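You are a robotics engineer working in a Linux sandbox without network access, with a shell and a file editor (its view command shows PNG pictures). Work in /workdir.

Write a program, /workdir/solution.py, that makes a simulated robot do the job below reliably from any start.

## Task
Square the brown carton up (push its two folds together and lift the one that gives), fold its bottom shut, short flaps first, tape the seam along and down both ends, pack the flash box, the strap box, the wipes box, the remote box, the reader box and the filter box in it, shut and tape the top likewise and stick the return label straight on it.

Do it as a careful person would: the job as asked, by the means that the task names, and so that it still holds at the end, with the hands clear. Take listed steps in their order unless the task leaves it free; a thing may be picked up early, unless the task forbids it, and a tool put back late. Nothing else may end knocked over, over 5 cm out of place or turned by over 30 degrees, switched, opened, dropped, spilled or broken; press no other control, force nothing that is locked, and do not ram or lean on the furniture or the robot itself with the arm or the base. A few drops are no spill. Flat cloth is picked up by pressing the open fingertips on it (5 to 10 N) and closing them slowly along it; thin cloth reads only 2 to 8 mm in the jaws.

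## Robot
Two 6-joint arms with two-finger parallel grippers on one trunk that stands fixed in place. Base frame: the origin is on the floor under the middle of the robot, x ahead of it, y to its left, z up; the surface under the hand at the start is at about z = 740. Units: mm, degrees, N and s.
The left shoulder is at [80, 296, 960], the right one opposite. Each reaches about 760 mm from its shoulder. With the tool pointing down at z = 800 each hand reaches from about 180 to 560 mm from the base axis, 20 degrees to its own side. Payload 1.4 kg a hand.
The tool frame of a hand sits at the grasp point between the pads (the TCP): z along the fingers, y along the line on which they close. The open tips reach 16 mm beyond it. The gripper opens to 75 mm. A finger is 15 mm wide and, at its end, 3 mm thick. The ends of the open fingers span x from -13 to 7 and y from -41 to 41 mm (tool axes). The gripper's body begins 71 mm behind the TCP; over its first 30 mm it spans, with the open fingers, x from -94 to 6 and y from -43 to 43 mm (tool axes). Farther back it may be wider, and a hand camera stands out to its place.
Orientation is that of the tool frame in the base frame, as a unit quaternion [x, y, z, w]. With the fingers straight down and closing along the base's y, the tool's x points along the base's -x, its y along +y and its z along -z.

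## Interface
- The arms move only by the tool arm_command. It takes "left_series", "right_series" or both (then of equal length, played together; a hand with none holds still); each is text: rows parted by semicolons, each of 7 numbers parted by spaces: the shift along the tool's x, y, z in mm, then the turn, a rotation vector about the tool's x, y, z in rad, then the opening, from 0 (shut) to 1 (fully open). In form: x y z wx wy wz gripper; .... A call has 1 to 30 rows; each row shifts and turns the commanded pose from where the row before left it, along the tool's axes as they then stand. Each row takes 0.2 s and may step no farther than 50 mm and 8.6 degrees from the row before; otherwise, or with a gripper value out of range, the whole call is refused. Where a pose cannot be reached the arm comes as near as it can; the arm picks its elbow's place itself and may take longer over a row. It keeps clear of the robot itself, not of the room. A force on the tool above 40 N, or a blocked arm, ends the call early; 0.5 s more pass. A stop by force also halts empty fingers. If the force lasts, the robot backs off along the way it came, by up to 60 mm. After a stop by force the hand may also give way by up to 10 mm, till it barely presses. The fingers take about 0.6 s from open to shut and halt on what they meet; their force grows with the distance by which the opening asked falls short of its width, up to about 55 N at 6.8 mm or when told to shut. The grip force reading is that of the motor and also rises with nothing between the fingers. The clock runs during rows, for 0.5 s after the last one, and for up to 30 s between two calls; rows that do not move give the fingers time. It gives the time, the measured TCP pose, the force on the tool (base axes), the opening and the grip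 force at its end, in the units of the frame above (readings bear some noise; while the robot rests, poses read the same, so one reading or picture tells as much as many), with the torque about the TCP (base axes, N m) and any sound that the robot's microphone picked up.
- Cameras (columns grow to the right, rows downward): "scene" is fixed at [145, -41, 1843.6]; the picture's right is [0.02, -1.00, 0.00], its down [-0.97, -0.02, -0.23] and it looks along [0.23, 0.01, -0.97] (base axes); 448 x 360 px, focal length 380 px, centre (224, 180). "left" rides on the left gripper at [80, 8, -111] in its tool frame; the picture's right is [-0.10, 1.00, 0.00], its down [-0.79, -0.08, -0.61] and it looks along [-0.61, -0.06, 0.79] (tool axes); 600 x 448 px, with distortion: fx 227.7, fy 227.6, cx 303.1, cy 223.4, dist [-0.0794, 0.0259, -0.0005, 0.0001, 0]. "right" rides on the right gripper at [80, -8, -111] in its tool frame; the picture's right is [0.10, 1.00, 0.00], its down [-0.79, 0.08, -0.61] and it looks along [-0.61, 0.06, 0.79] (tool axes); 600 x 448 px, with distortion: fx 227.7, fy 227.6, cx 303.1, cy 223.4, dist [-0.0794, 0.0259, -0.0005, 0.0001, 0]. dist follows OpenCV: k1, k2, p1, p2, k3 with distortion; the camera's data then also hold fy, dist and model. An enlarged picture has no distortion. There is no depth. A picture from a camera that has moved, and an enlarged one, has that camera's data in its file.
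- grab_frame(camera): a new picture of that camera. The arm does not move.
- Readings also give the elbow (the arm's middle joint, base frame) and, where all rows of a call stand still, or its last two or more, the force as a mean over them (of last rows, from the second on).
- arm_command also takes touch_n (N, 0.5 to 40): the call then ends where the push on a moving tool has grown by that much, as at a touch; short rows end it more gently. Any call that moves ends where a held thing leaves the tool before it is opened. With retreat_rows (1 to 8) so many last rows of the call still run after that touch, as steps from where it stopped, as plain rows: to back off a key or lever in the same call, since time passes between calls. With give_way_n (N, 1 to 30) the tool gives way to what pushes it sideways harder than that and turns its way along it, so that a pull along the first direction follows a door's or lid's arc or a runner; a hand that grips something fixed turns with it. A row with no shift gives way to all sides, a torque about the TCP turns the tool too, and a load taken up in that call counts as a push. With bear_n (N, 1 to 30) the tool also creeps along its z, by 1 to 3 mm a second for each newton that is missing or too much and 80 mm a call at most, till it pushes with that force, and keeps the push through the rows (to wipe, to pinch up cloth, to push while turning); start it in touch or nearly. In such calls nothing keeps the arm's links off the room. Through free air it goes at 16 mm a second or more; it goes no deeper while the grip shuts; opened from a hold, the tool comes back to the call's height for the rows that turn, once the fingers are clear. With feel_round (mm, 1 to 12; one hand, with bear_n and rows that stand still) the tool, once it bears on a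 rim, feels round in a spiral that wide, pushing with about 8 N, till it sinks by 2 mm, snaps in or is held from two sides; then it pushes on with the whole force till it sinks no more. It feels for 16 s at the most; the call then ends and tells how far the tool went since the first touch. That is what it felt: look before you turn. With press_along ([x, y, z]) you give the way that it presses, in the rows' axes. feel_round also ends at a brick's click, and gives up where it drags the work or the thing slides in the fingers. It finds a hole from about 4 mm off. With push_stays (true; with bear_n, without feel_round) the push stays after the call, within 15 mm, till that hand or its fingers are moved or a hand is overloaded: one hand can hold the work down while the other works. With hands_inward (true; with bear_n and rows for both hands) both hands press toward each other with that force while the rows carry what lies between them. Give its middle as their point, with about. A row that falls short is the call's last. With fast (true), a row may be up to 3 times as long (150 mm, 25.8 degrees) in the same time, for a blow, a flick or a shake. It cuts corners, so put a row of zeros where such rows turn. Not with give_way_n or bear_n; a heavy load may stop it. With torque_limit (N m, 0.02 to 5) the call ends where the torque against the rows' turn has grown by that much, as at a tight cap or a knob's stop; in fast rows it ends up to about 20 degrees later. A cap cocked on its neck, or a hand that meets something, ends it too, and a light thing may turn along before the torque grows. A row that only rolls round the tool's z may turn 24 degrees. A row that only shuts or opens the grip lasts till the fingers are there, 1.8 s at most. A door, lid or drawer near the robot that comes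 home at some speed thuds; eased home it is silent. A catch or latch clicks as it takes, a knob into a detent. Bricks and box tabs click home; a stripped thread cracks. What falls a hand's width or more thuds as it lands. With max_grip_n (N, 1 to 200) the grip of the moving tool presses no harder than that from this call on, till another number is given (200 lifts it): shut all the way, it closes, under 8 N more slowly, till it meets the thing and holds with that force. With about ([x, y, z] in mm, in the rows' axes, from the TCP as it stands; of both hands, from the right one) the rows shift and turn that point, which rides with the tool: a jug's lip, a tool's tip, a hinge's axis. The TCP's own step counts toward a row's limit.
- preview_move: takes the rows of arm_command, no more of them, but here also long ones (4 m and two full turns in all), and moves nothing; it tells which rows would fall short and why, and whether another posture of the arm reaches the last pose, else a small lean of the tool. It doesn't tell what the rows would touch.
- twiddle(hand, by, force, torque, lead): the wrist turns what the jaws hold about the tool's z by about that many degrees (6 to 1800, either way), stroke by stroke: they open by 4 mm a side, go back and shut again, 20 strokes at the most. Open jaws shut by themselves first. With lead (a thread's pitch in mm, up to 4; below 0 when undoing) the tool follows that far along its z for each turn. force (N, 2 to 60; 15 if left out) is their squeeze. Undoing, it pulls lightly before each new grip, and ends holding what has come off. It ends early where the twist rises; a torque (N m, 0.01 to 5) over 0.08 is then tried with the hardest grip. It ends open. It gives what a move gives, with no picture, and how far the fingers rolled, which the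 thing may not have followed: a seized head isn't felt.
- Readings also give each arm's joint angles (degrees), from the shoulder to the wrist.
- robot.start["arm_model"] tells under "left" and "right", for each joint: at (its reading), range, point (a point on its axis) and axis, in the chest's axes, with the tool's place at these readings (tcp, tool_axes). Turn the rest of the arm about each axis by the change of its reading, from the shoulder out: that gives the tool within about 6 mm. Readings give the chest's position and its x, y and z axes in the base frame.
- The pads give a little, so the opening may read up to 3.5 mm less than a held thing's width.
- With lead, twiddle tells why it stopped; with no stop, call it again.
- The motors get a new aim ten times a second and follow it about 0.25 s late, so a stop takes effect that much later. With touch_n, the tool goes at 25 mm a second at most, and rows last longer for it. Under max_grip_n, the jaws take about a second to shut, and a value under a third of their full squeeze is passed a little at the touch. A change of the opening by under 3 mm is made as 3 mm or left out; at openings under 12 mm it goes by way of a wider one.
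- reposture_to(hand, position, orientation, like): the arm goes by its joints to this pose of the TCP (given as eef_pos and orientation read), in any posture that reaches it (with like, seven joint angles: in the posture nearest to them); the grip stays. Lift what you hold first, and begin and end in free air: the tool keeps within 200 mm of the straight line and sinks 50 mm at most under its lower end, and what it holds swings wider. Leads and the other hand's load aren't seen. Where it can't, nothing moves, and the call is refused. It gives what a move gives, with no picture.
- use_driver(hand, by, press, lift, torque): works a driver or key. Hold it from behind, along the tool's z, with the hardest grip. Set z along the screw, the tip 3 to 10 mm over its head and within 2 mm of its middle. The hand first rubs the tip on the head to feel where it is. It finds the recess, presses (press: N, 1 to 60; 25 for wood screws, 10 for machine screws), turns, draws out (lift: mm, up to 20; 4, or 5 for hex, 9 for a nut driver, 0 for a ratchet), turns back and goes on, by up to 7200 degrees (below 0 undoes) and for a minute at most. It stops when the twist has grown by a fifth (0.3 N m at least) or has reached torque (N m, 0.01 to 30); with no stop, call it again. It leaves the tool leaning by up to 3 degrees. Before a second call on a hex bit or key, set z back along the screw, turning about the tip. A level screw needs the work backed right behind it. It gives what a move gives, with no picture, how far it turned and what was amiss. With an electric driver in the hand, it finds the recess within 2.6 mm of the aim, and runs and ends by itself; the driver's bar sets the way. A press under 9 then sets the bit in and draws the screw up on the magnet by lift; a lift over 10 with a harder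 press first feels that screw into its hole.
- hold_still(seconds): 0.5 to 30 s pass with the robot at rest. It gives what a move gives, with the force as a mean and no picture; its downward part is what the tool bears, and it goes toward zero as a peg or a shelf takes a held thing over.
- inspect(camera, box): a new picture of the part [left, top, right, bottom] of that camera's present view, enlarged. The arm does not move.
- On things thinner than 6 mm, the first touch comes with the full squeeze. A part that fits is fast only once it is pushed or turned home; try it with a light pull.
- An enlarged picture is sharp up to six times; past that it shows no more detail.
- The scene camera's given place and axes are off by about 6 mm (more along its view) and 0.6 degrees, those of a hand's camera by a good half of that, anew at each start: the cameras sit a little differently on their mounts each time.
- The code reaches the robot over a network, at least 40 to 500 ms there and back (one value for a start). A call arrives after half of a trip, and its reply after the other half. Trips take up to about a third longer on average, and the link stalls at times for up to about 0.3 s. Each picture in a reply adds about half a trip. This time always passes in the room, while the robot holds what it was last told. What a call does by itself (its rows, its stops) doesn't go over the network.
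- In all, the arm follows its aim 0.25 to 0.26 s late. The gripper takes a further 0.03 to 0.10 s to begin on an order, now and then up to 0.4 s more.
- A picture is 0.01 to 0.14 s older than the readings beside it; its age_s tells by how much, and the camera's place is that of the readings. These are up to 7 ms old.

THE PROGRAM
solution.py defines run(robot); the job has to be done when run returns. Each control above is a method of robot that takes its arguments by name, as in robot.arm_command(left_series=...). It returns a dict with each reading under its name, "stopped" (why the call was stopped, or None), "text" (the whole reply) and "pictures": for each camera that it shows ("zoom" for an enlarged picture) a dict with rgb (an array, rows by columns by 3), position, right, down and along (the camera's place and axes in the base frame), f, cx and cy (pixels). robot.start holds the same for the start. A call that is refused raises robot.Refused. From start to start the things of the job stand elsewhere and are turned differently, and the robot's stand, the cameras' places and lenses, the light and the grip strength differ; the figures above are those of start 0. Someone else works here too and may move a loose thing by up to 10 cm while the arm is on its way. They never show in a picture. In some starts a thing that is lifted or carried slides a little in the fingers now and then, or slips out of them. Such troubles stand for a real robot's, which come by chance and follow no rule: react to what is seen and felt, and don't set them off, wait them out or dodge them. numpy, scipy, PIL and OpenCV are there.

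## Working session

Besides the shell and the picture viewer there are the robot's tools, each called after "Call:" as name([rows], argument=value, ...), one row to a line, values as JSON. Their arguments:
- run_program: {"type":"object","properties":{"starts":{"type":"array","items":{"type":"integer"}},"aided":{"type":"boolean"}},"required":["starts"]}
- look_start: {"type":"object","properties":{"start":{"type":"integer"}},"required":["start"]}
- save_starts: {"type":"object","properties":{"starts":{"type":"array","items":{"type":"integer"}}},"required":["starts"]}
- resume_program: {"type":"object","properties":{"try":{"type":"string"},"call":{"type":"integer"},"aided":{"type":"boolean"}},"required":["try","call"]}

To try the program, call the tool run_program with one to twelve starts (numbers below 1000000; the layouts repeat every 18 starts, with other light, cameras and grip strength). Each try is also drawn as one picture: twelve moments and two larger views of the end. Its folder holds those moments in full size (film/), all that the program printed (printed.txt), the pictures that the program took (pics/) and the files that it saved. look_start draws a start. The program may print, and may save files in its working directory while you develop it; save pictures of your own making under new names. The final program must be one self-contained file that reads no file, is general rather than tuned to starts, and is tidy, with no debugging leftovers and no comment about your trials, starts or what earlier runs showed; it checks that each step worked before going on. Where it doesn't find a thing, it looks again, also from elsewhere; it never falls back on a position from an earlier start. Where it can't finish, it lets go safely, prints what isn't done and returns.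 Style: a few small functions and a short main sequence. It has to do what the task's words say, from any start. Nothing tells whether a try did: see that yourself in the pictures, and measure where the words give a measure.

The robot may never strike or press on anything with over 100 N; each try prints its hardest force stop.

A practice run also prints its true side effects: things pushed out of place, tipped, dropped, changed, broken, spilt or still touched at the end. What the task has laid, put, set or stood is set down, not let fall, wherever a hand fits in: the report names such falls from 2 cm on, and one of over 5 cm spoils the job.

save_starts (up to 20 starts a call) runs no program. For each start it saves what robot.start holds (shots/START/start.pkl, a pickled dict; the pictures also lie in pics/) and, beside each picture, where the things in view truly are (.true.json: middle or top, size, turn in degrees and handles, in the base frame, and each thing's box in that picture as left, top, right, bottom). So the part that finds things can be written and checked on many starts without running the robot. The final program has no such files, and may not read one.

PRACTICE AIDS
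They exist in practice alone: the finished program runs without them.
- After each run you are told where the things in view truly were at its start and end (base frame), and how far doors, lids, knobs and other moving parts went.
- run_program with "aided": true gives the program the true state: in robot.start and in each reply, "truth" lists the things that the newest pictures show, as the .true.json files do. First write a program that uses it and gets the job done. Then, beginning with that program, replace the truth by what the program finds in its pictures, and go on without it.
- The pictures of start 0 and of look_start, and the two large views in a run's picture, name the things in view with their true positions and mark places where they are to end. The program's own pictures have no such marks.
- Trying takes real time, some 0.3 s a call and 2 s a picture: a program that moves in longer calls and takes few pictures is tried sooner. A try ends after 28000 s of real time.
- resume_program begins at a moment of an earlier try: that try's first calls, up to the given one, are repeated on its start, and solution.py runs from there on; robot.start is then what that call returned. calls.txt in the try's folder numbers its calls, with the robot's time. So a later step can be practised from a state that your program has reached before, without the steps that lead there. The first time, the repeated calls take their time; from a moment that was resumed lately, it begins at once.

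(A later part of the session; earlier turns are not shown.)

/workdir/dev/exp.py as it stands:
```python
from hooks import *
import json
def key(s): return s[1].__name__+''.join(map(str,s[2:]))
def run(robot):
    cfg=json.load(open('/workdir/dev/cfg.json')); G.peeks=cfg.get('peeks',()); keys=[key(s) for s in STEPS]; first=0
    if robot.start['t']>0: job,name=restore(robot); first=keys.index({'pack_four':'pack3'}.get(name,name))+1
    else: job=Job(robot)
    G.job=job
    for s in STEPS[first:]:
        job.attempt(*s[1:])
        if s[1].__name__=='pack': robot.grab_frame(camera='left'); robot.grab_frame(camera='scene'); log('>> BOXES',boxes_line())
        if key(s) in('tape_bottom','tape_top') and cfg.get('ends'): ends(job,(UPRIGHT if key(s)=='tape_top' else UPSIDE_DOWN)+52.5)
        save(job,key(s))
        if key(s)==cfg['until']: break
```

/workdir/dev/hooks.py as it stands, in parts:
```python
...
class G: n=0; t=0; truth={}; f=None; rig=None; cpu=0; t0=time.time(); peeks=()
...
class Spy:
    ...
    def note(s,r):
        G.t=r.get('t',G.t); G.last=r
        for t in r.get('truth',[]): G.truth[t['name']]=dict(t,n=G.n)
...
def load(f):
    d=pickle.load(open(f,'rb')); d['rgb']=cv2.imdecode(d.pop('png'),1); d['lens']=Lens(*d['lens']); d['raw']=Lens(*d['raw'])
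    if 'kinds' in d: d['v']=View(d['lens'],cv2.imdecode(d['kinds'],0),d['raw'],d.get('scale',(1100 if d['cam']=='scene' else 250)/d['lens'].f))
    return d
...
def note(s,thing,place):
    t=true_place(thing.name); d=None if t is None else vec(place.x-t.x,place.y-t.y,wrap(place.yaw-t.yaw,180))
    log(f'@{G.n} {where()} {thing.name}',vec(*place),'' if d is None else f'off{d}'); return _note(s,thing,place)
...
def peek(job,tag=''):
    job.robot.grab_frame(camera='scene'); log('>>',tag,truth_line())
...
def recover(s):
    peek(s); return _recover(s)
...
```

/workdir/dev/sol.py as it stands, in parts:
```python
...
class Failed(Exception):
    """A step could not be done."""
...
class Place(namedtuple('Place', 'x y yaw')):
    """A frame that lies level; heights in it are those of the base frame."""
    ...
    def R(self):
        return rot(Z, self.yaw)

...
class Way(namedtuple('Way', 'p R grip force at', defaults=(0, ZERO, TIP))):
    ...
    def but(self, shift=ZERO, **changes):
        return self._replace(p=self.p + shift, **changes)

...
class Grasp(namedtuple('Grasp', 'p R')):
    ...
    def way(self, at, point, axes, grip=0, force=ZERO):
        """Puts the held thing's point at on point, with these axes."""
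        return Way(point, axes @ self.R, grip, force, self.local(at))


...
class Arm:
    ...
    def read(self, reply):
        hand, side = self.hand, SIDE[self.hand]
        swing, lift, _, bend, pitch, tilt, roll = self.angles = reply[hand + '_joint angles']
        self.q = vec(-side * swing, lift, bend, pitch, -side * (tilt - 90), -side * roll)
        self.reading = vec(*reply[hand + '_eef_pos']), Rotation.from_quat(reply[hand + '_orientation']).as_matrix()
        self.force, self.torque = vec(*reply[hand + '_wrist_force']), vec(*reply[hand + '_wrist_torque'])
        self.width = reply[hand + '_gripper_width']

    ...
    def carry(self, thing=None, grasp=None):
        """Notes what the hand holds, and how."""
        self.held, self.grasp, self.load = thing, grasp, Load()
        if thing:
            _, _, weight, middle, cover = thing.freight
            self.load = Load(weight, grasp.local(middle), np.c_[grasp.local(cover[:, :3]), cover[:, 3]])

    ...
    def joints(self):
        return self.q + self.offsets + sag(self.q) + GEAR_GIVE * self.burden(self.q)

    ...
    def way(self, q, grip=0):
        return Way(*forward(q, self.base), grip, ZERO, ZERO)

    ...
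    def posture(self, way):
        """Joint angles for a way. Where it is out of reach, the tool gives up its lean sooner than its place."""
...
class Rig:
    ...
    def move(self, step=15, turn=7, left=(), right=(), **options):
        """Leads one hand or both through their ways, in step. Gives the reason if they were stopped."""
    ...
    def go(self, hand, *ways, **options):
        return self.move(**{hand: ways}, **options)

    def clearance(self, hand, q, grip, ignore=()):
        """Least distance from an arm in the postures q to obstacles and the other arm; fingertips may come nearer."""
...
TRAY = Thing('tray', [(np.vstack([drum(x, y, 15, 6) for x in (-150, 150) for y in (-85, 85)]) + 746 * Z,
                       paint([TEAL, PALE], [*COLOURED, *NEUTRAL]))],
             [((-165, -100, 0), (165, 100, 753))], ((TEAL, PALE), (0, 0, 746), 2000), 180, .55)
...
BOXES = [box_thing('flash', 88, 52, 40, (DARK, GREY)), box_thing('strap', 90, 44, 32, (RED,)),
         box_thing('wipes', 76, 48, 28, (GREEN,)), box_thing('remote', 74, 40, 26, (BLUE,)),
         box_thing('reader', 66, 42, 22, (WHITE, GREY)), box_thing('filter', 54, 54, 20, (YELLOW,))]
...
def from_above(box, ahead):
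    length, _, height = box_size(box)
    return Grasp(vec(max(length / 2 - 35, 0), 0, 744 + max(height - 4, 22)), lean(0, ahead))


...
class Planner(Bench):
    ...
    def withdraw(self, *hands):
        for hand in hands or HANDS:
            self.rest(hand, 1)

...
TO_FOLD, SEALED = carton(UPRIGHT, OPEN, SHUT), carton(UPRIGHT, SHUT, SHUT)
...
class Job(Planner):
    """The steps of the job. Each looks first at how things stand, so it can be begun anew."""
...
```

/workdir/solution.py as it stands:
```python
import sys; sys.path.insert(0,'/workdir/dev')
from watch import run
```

```bash
cd /workdir && ls runs/142_start134/s_* | head -30; cat > dev/watch.py <<'E'
from hooks import *
def run(robot):
    pics={}
    for cam in('scene','left','right'):
        r=robot.grab_frame(camera=cam); pics.update(r['pictures'])
    r['pictures']=pics
    spy=Spy(robot); spy.start=r; spy.note(r)
    job=G.job=Job(spy)
    old=pickle.load(open('/workdir/runs/142_start134/s_turn_between.pk','rb'))['job']
    for h in HANDS: job.wood[h]=job.wood['scene']
    job.places['table']=old.places['table']; job.blocks['table']=old.blocks['table']
    job.note(TRAY,Place(490,368,-3)); job.note(TO_FOLD,Place(400,29,-92)); job.note(BOXES[5],Place(492,411,-3))
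    job.places[BOXES[4].name]=Place(482,322,-3); job.forms[BOXES[4].name]=BOXES[4]
    job.left.carry(BOXES[4],from_above(BOXES[4],20)); job.left.aim=job.left.aim.but(grip=0)
    try: job.recover()
    except Exception: print(traceback.format_exc())
    peek(job)
    print(open('log.txt').read()[-3500:])
E
```

```text
runs/142_start134/s_flip_again.pk
runs/142_start134/s_flip_once.pk
runs/142_start134/s_pack0.pk
runs/142_start134/s_pack1.pk
runs/142_start134/s_pack2.pk
runs/142_start134/s_pack3.pk
runs/142_start134/s_pack4.pk
runs/142_start134/s_pack5.pk
runs/142_start134/s_prepare.pk
runs/142_start134/s_return_gun.pk
runs/142_start134/s_shift.pk
runs/142_start134/s_shut_bottom.pk
runs/142_start134/s_shut_top.pk
runs/142_start134/s_square.pk
runs/142_start134/s_stand_up.pk
runs/142_start134/s_stick_label.pk
runs/142_start134/s_tape_bottom.pk
runs/142_start134/s_tape_top.pk
runs/142_start134/s_true_up.pk
runs/142_start134/s_turn_between.pk
runs/142_start134/s_turn_gun.pk
```

Call:
resume_program(try="143_start404", call=544, aided=true)

```text
start 404: the program crashed; ended at 1111 s after 3 calls; force stops 0; side effects: rt reader is still touched; picture: runs/145_start404/film.png
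truly, at the start (base frame, mm): brown carton middle [405.0, 108.0, 742.0], turned -97.0 degrees; flash box middle [597.0, 406.0, 764.0], turned -93.0 degrees; brown carton inside top [361.0, 113.0, 818.0], turned -97.0 degrees; strap box middle [592.0, 316.0, 760.0], turned -93.0 degrees; wipes box middle [392.0, 417.0, 758.0], turned -93.0 degrees; remote box middle [380.0, 327.0, 757.0], turned -93.0 degrees; reader box middle [482.0, 322.0, 755.0], turned -93.0 degrees; filter box middle [492.0, 411.0, 754.0], turned -93.0 degrees; return label middle [484.0, -455.0, 815.0], turned -90.0 degrees; brown carton back bottom flap middle [300.0, -31.0, 751.0], turned to 0.0 degrees (shut 90.0, open 0.0); brown carton back wall middle [388.0, -41.0, 751.0], turned to 178.0 degrees (shut 90.0, open 0.0); brown carton front bottom flap middle [317.0, 118.0, 742.0], turned to 0.0 degrees (shut 90.0, open 0.0); loan tray middle [490.0, 368.0, 746.0], turned -93.0 degrees; brown carton left bottom flap middle [325.0, 152.0, 748.0], turned to 0.0 degrees (shut 90.0, open 0.0); brown carton left wall middle [409.0, 142.0, 748.0], turned to 2.0 degrees (shut 90.0, open 0.0); brown carton back top flap middle [476.0, -52.0, 751.0], turned to 0.0 degrees (shut 90.0, open 0.0)
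truly, at the end (base frame, mm): brown carton middle [477.0, 27.0, 792.0], turned -92.0 degrees; flash box middle [365.0, 75.0, 767.0], turned 0.0 degrees; brown carton inside top [400.0, 29.0, 748.0], turned -92.0 degrees; wipes box middle [441.0, 76.0, 793.0], turned 2.0 degrees; remote box middle [363.0, 73.0, 800.0], turned -4.0 degrees; reader box middle [432.0, -27.0, 807.0], turned 178.0 degrees; filter box middle [492.0, 411.0, 754.0], turned -93.0 degrees; return label middle [484.0, -455.0, 815.0], turned -90.0 degrees; brown carton right wall middle [397.0, -85.0, 792.0], turned to 88.5 degrees (shut 90.0, open 0.0); brown carton right bottom flap middle [397.0, -47.0, 746.0], turned to 89.8 degrees (shut 90.0, open 0.0); brown carton right top flap middle [397.0, -86.0, 877.0], turned to -1.4 degrees (shut 90.0, open 0.0); brown carton front top flap middle [476.0, 27.0, 881.0], turned to 1.4 degrees (shut 90.0, open 0.0); brown carton front bottom flap middle [439.0, 28.0, 742.0], turned to 90.1 degrees (shut 90.0, open 0.0); brown carton back top flap middle [323.0, 27.0, 881.0], turned to -0.1 degrees (shut 90.0, open 0.0); brown carton back bottom flap middle [362.0, 26.0, 742.0], turned to 90.0 degrees (shut 90.0, open 0.0); brown carton back wall middle [323.0, 27.0, 792.0], turned to 91.5 degrees (shut 90.0, open 0.0)
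truly, parts that move: brown carton back bottom flap turns from 90 (shut) to 0 (open) degrees: 0 at the start, 0 to 90 on the way, 90 at the end; brown carton back wall turns from 90 (shut) to 0 (open) degrees: 178 at the start, 91.5 to 178 on the way, 91.5 at the end; brown carton front bottom flap turns from 90 (shut) to 0 (open) degrees: 0 at the start, 0 to 90.1 on the way, 90.1 at the end; brown carton left bottom flap turns from 90 (shut) to 0 (open) degrees: 0 at the start, 0 to 0 on the way, 0 at the end; brown carton left wall turns from 90 (shut) to 0 (open) degrees: 2 at the start, 2 to 2 on the way, 2 at the end; brown carton back top flap turns from 90 (shut) to 0 (open) degrees: 0 at the start, -0.1 to 0 on the way, -0.1 at the end; brown carton right wall turns from 90 (shut) to 0 (open) degrees: 88.5 at the start, 88.5 to 88.5 on the way, 88.5 at the end; brown carton right bottom flap turns from 90 (shut) to 0 (open) degrees: 89.8 at the start, 89.8 to 89.8 on the way, 89.8 at the end
Traceback (most recent call last):
  File "/workdir/dev/watch.py", line 8, in run
    job=G.job=Job(spy)
              ~~~^^^^^
  File "/workdir/dev/sol.py", line 1683, in __init__
    super().__init__(robot)
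    ~~~~~~~~~~~~~~~~^^^^^^^
  File "/workdir/dev/sol.py", line 948, in __init__
    super().__init__(robot)
    ~~~~~~~~~~~~~~~~^^^^^^^
  File "/workdir/dev/sol.py", line 356, in __init__
    self.arms = {hand: Arm(hand, robot.start) for hand in HANDS}
                       ~~~^^^^^^^^^^^^^^^^^^^
  File "/workdir/dev/sol.py", line 256, in __init__
    self.read(reply)
    ~~~~~~~~~^^^^^^^
  File "/workdir/dev/sol.py", line 263, in read
    swing, lift, _, bend, pitch, tilt, roll = self.angles = reply[hand + '_joint angles']
                                                            ~~~~~^^^^^^^^^^^^^^^^^^^^^^^^
KeyError: 'left_joint angles'
```

```bash
cd /workdir && sed -i "s/    r\['pictures'\]=pics/    r={**robot.start,**r,'pictures':pics}/" dev/watch.py && grep -n "pictures" dev/watch.py
```

```text
5:        r=robot.grab_frame(camera=cam); pics.update(r['pictures'])
6:    r={**robot.start,**r,'pictures':pics}
```

Call:
resume_program(try="143_start404", call=544, aided=true)

```text
start 404: the program ran to its end; ended at 1129 s after 14 calls; force stops 0; side effects: rt carton is still touched; rt reader is still touched; rt carton front top is still touched; picture: runs/146_start404/film.png
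truly, at the start (base frame, mm): brown carton middle [405.0, 108.0, 742.0], turned -97.0 degrees; flash box middle [597.0, 406.0, 764.0], turned -93.0 degrees; brown carton inside top [361.0, 113.0, 818.0], turned -97.0 degrees; strap box middle [592.0, 316.0, 760.0], turned -93.0 degrees; wipes box middle [392.0, 417.0, 758.0], turned -93.0 degrees; remote box middle [380.0, 327.0, 757.0], turned -93.0 degrees; reader box middle [482.0, 322.0, 755.0], turned -93.0 degrees; filter box middle [492.0, 411.0, 754.0], turned -93.0 degrees; return label middle [484.0, -455.0, 815.0], turned -90.0 degrees; brown carton back bottom flap middle [300.0, -31.0, 751.0], turned to 0.0 degrees (shut 90.0, open 0.0); brown carton back wall middle [388.0, -41.0, 751.0], turned to 178.0 degrees (shut 90.0, open 0.0); brown carton front bottom flap middle [317.0, 118.0, 742.0], turned to 0.0 degrees (shut 90.0, open 0.0); loan tray middle [490.0, 368.0, 746.0], turned -93.0 degrees; brown carton left bottom flap middle [325.0, 152.0, 748.0], turned to 0.0 degrees (shut 90.0, open 0.0); brown carton left wall middle [409.0, 142.0, 748.0], turned to 2.0 degrees (shut 90.0, open 0.0); brown carton back top flap middle [476.0, -52.0, 751.0], turned to 0.0 degrees (shut 90.0, open 0.0)
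truly, at the end (base frame, mm): brown carton middle [552.0, 314.0, 790.0], turned -7.0 degrees; flash box middle [492.0, 205.0, 797.0], turned 85.0 degrees; strap box middle [501.0, 276.0, 771.0], turned 84.0 degrees; wipes box middle [502.0, 284.0, 799.0], turned 87.0 degrees; remote box middle [496.0, 214.0, 828.0], turned 81.0 degrees; reader box middle [482.0, 305.0, 823.0], turned -93.0 degrees; filter box middle [488.0, 457.0, 754.0], turned -97.0 degrees; return label middle [484.0, -455.0, 815.0], turned -90.0 degrees; brown carton left wall middle [434.0, 254.0, 811.0], turned to 88.5 degrees (shut 90.0, open 0.0); brown carton left top flap middle [436.0, 278.0, 893.0], turned to -1.5 degrees (shut 90.0, open 0.0); brown carton front top flap middle [555.0, 343.0, 873.0], turned to -7.3 degrees (shut 90.0, open 0.0); brown carton left bottom flap middle [470.0, 237.0, 766.0], turned to 89.6 degrees (shut 90.0, open 0.0); brown carton front bottom flap middle [546.0, 263.0, 752.0], turned to 90.0 degrees (shut 90.0, open 0.0); loan tray middle [483.0, 414.0, 746.0], turned -97.0 degrees; brown carton back bottom flap middle [540.0, 189.0, 774.0], turned to 89.9 degrees (shut 90.0, open 0.0); brown carton back wall middle [538.0, 167.0, 833.0], turned to 91.5 degrees (shut 90.0, open 0.0)
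truly, parts that move: brown carton back bottom flap turns from 90 (shut) to 0 (open) degrees: 0 at the start, 0 to 90 on the way, 89.9 at the end; brown carton back wall turns from 90 (shut) to 0 (open) degrees: 178 at the start, 91.5 to 178 on the way, 91.5 at the end; brown carton front bottom flap turns from 90 (shut) to 0 (open) degrees: 0 at the start, 0 to 90.1 on the way, 90 at the end; brown carton left bottom flap turns from 90 (shut) to 0 (open) degrees: 0 at the start, 0 to 89.8 on the way, 89.6 at the end; brown carton left wall turns from 90 (shut) to 0 (open) degrees: 2 at the start, 2 to 88.5 on the way, 88.5 at the end; brown carton back top flap turns from 90 (shut) to 0 (open) degrees: 0 at the start, -0.1 to 0 on the way, -0.1 at the end; brown carton right wall turns from 90 (shut) to 0 (open) degrees: 88.5 at the start, 88.5 to 88.5 on the way, 88.5 at the end; brown carton right bottom flap turns from 90 (shut) to 0 (open) degrees: 89.8 at the start, 89.8 to 89.8 on the way, 89.8 at the end
Traceback (most recent call last):
  File "/workdir/dev/watch.py", line 15, in run
    try: job.recover()
         ~~~~~~~~~~~^^
  File "/workdir/dev/hooks.py", line 140, in recover
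    peek(s); return _recover(s)
                    ~~~~~~~~^^^
  File "/workdir/dev/sol.py", line 1668, in recover
    self.lay(hand, self.places[arm.held.name])
    ~~~~~~~~^^^^^^^^^^^^^^^^^^^^^^^^^^^^^^^^^^
  File "/workdir/dev/sol.py", line 1640, in lay
    self.do({hand: [way.but(30 * Z), way.but(3 * Z)], 'step': 10})
    ~~~~~~~^^^^^^^^^^^^^^^^^^^^^^^^^^^^^^^^^^^^^^^^^^^^^^^^^^^^^^^
  File "/workdir/dev/hooks.py", line 130, in do
    _do(s,p)
    ~~~^^^^^
  File "/workdir/dev/sol.py", line 1560, in do
    raise Failed('a hand was stopped')
sol.Failed: a hand was stopped

@0 tray [490. 368. -3.] 
@0 carton [400. 29. -92.] 
@0 filter box [492. 411. -3.] off[0. 0. 0.]
>> bbf=90 fbf=90 rbf=90 in[400. 29. 748.] -92.0
#2 t=1112.5 recover l p[434.6 -45.4 812.4] e[6.1 -3.9 3.6] F[0.1 0.5 -1.2] w41.4 q[-42 35 100 11 11 52] 
#2 t=1112.5 recover r p[282. 29.4 963.5] e[1.4 -1. 0.7] F[-0.3 -0.2 0. ] w75.0 q[ 72 6 108 46 22 -104] 
#3 t=1114.5 recover/lift_clear l p[427.7 -35.5 863.4] e[-0. 0. 0.] F[-0.5 0.3 0.2] w41.4 q[-42 27 100 18 11 52] {'left hand out of reach, approached as far as the arm can': 'row 5 (row 5: the arm would meet the other arm; short by 9.0 mm and 0.0 degrees)'} 
#4 t=1117.2 recover/lift_clear r p[270. 25.9 1063.5] e[0. 0. -0.] F[-1.1 -2.4 -1.8] w75.0 q[ 74 5 86 70 23 -102] {'right hand out of reach, approached as far as the arm can': 'row 9 (row 9: the arm would meet the other arm; short by 14.0 mm and 0.0 degrees)'} 
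#5 t=1121.8 recover/lay/travel l p[483.9 313.9 841.1] e[9.6 -8.5 10.4] F[-0.3 -2.3 0.1] w41.4 q[ 3 26 102 30 4 6] 
GRASP@9 reader box [11.5 0. -4. ] [0. -0.8 0. ] true-was [0.1 -3.2 -0.9] true-now [-11.9 -2.3 -1.5] tilt 2 age 0
#10 t=1128.5 recover/lay l p[488.4 308.4 813.6] e[10.7 -13.9 60. ] F[-9.8 -2.8 25.3] w41.7 q[ 3 28 105 22 5 5] 
FAIL do:1560 < lay:1640 < recover:1668 a hand was stopped
>> bbf=90 fbf=90 ftf=-7 lbf=90 lw=88 in[541. 228. 769.] -7.0
```

```bash
cd /workdir && tools/ed <<'E'
sub(("""        back = -25 * way.R[:, 2]
        for height in 110, 160, 210:
            above = way.but(back + height * Z)
            if self.clearance(hand, self.arms[hand].posture(above), way.grip, HANDS) > 5:
                break
        self.go(hand, way.but(back + 25 * Z), above)
""","""        arm, back = self.arms[hand], -25 * way.R[:, 2]
        for height in 110, 160, 210:
            above = way.but(back + height * Z)
            if self.clearance(hand, arm.posture(above), way.grip, HANDS) > 5:
                break
        if self.go(hand, way.but(back + 25 * Z), above) and self.clearance(hand, arm.joints(), arm.width, HANDS) < -5:
            raise Failed(f'the {hand} hand does not come clear')
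"""),
("""self.clearance(hand, arm.joints(), arm.width) < 15:""","""self.clearance(hand, arm.joints(), arm.width, HANDS) < 15:"""),
("""        self.move(**touching)
""","""        self.move(**touching)
        for hand, arm in self.arms.items():
            if hand not in touching and not arm.held:
                with contextlib.suppress(Failed):
                    self.withdraw(hand)
"""))
E
sed -n '/def lift_clear/,/^# ----/p' dev/sol.py; awk 'length>120' dev/sol.py
```

```text
    def lift_clear(self, hand, way):
        """Backs a hand off from a way and lifts it till it is above what stands round it."""
        arm, back = self.arms[hand], -25 * way.R[:, 2]
        for height in 110, 160, 210:
            above = way.but(back + height * Z)
            if self.clearance(hand, arm.posture(above), way.grip, HANDS) > 5:
                break
        if self.go(hand, way.but(back + 25 * Z), above) and self.clearance(hand, arm.joints(), arm.width, HANDS) < -5:
            raise Failed(f'the {hand} hand does not come clear')

    def recover(self):
        """Eases off, lifts the hands clear, sets down what they carry and draws them back."""
        touching = {}
        for hand, arm in self.arms.items():
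            if arm.held and not self.holds(hand):
                self.note(arm.held, Place(*arm.point()[:2], self.places[arm.held.name].yaw))
                arm.carry()
            if arm.aim.force.any() or self.clearance(hand, arm.joints(), arm.width, HANDS) < 15:
                touching[hand] = [Way(*arm.pose(), 0 if arm.held else max(arm.width + 10, arm.aim.grip), ZERO, ZERO)]
        self.move(**touching)
        for hand, arm in self.arms.items():
            if hand not in touching and not arm.held:
                with contextlib.suppress(Failed):
                    self.withdraw(hand)
        for hand, (way,) in touching.items():
            self.lift_clear(hand, way)
        for hand, arm in self.arms.items():
            if arm.held and arm.held.solids:
                self.lay(hand, self.places[arm.held.name])
        self.withdraw()


# ---------------------------------------------------------------- the job
```

Call:
resume_program(try="143_start404", call=544, aided=true)

```text
start 404: the program ran to its end; ended at 1150 s after 20 calls; force stops 0; side effects: none; picture: runs/147_start404/film.png
truly, at the start (base frame, mm): brown carton middle [405.0, 108.0, 742.0], turned -97.0 degrees; flash box middle [597.0, 406.0, 764.0], turned -93.0 degrees; brown carton inside top [361.0, 113.0, 818.0], turned -97.0 degrees; strap box middle [592.0, 316.0, 760.0], turned -93.0 degrees; wipes box middle [392.0, 417.0, 758.0], turned -93.0 degrees; remote box middle [380.0, 327.0, 757.0], turned -93.0 degrees; reader box middle [482.0, 322.0, 755.0], turned -93.0 degrees; filter box middle [492.0, 411.0, 754.0], turned -93.0 degrees; return label middle [484.0, -455.0, 815.0], turned -90.0 degrees; brown carton back bottom flap middle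 [300.0, -31.0, 751.0], turned to 0.0 degrees (shut 90.0, open 0.0); brown carton back wall middle [388.0, -41.0, 751.0], turned to 178.0 degrees (shut 90.0, open 0.0); brown carton front bottom flap middle [317.0, 118.0, 742.0], turned to 0.0 degrees (shut 90.0, open 0.0); loan tray middle [490.0, 368.0, 746.0], turned -93.0 degrees; brown carton left bottom flap middle [325.0, 152.0, 748.0], turned to 0.0 degrees (shut 90.0, open 0.0); brown carton left wall middle [409.0, 142.0, 748.0], turned to 2.0 degrees (shut 90.0, open 0.0); brown carton back top flap middle [476.0, -52.0, 751.0], turned to 0.0 degrees (shut 90.0, open 0.0)
truly, at the end (base frame, mm): brown carton middle [477.0, 27.0, 792.0], turned -92.0 degrees; flash box middle [365.0, 75.0, 767.0], turned 0.0 degrees; brown carton inside top [400.0, 29.0, 748.0], turned -92.0 degrees; strap box middle [441.0, 75.0, 763.0], turned -1.0 degrees; wipes box middle [441.0, 76.0, 793.0], turned 2.0 degrees; remote box middle [363.0, 73.0, 800.0], turned -4.0 degrees; reader box middle [481.0, 322.0, 755.0], turned -92.0 degrees; filter box middle [492.0, 411.0, 754.0], turned -93.0 degrees; return label middle [484.0, -455.0, 815.0], turned -90.0 degrees; red tape gun middle [328.0, -423.0, 769.0], turned -81.0 degrees; label feeder middle [510.0, -456.0, 777.0], turned -90.0 degrees; loan tray middle [490.0, 368.0, 746.0], turned -93.0 degrees; brown carton left top flap middle [403.0, 139.0, 877.0], turned to 0.0 degrees (shut 90.0, open 0.0)
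truly, parts that move: brown carton back bottom flap turns from 90 (shut) to 0 (open) degrees: 0 at the start, 0 to 90 on the way, 90 at the end; brown carton back wall turns from 90 (shut) to 0 (open) degrees: 178 at the start, 91.5 to 178 on the way, 91.5 at the end; brown carton front bottom flap turns from 90 (shut) to 0 (open) degrees: 0 at the start, 0 to 90.1 on the way, 90 at the end; brown carton left bottom flap turns from 90 (shut) to 0 (open) degrees: 0 at the start, 0 to 89.7 on the way, 89.7 at the end; brown carton left wall turns from 90 (shut) to 0 (open) degrees: 2 at the start, 2 to 88.5 on the way, 88.5 at the end; brown carton back top flap turns from 90 (shut) to 0 (open) degrees: 0 at the start, -0.1 to 0 on the way, -0.1 at the end; brown carton right wall turns from 90 (shut) to 0 (open) degrees: 88.5 at the start, 88.5 to 88.5 on the way, 88.5 at the end; brown carton right bottom flap turns from 90 (shut) to 0 (open) degrees: 89.8 at the start, 89.7 to 89.8 on the way, 89.7 at the end
@0 tray [490. 368. -3.] 
@0 carton [400. 29. -92.] 
@0 filter box [492. 411. -3.] off[0. 0. 0.]
>> bbf=90 fbf=90 rbf=90 in[400. 29. 748.] -92.0
#2 t=1112.6 recover l p[434. -45.8 813. ] e[5.5 -4.2 4.2] F[1.4 -0.2 -1.2] w41.4 q[-42 35 100 11 11 52] 
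#3 t=1120.1 withdraw/rest/travel r p[131.5 -455.9 1040.9] e[1.6 -0.2 2.2] F[-0.1 1.2 -0.9] w0.0 q[-15 -49 128 74 39 -31] 
#4 t=1124.2 withdraw/rest/travel r p[170.1 -489.6 972.3] e[-0.2 1.4 3.3] F[0.3 1.6 -0.6] w0.0 q[-60 -9 110 72 0 0] 
#6 t=1129.1 recover/lift_clear l p[425. -33.5 995. ] e[2.7 -4.3 5.3] F[-0.5 0.2 -1.2] w41.4 q[-42 21 78 46 11 52] 
#7 t=1133.6 recover/lay/travel l p[481.3 315.5 836.6] e[7. -6.9 5.9] F[1.3 0.3 -0.7] w41.4 q[ 3 25 103 28 3 6] 
GRASP@11 reader box [-0. 0. -1.5] [0. 0.4 0. ] true-was [-0. -1.5 -1.1] true-now [-0.6 -1.5 0.3] tilt 1 age 0
#12 t=1140.5 recover/lay l p[491.4 322.6 759.7] e[2.3 1. 4.6] F[-0.1 -0.4 0.2] w41.4 q[ 3 37 103 18 2 6] 
#13 t=1141.7 recover/lay l p[488.5 321.4 753.7] e[-0.6 -0.3 1.6] F[0. -0.3 -0.5] w41.4 q[ 3 38 104 18 2 6] 
#14 t=1143.0 recover/lay l p[488.7 321.1 753.4] e[-0.4 -0.5 1.4] F[0.5 -0.3 0.8] w65.5 q[ 3 38 104 18 2 6] 
#15 t=1145.5 recover/lay l p[475.2 321.5 829.4] e[1.3 -0.9 -2.7] F[0. 0.3 0. ] w65.5 q[ 3 27 102 31 2 6] 
@15 recover/lay reader box [482. 322. -3.] off[1. 0. -1.]
#16 t=1148.9 withdraw/rest/travel l p[173. 491.8 967.9] e[2.7 0.8 -1.1] F[1.2 1.1 -0.5] w4.6 q[60 -8 110 71 0 0] 
>> bbf=90 fbf=90 lbf=90 lw=88 in[400. 29. 748.] -92.0
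```

```bash
cd /workdir && cp dev/sol.py dev/v3.py && cp dev/sol.py solution.py && python3 -m pyflakes solution.py 2>&1 | head; python3 -c "import ast;ast.parse(open('solution.py').read())"; head -16 solution.py
```

```text
python3.13: No module named pyflakes
"""Sets up a flat carton, tapes its bottom, packs six boxes, tapes its top and labels it.

Lengths are in mm, angles in degrees and forces in N. All places are in the calibrated base frame.
"""
import contextlib
import functools
import itertools
import re
from collections import namedtuple

import cv2
import numpy as np
from scipy.optimize import least_squares
from scipy.spatial.transform import Rotation
```

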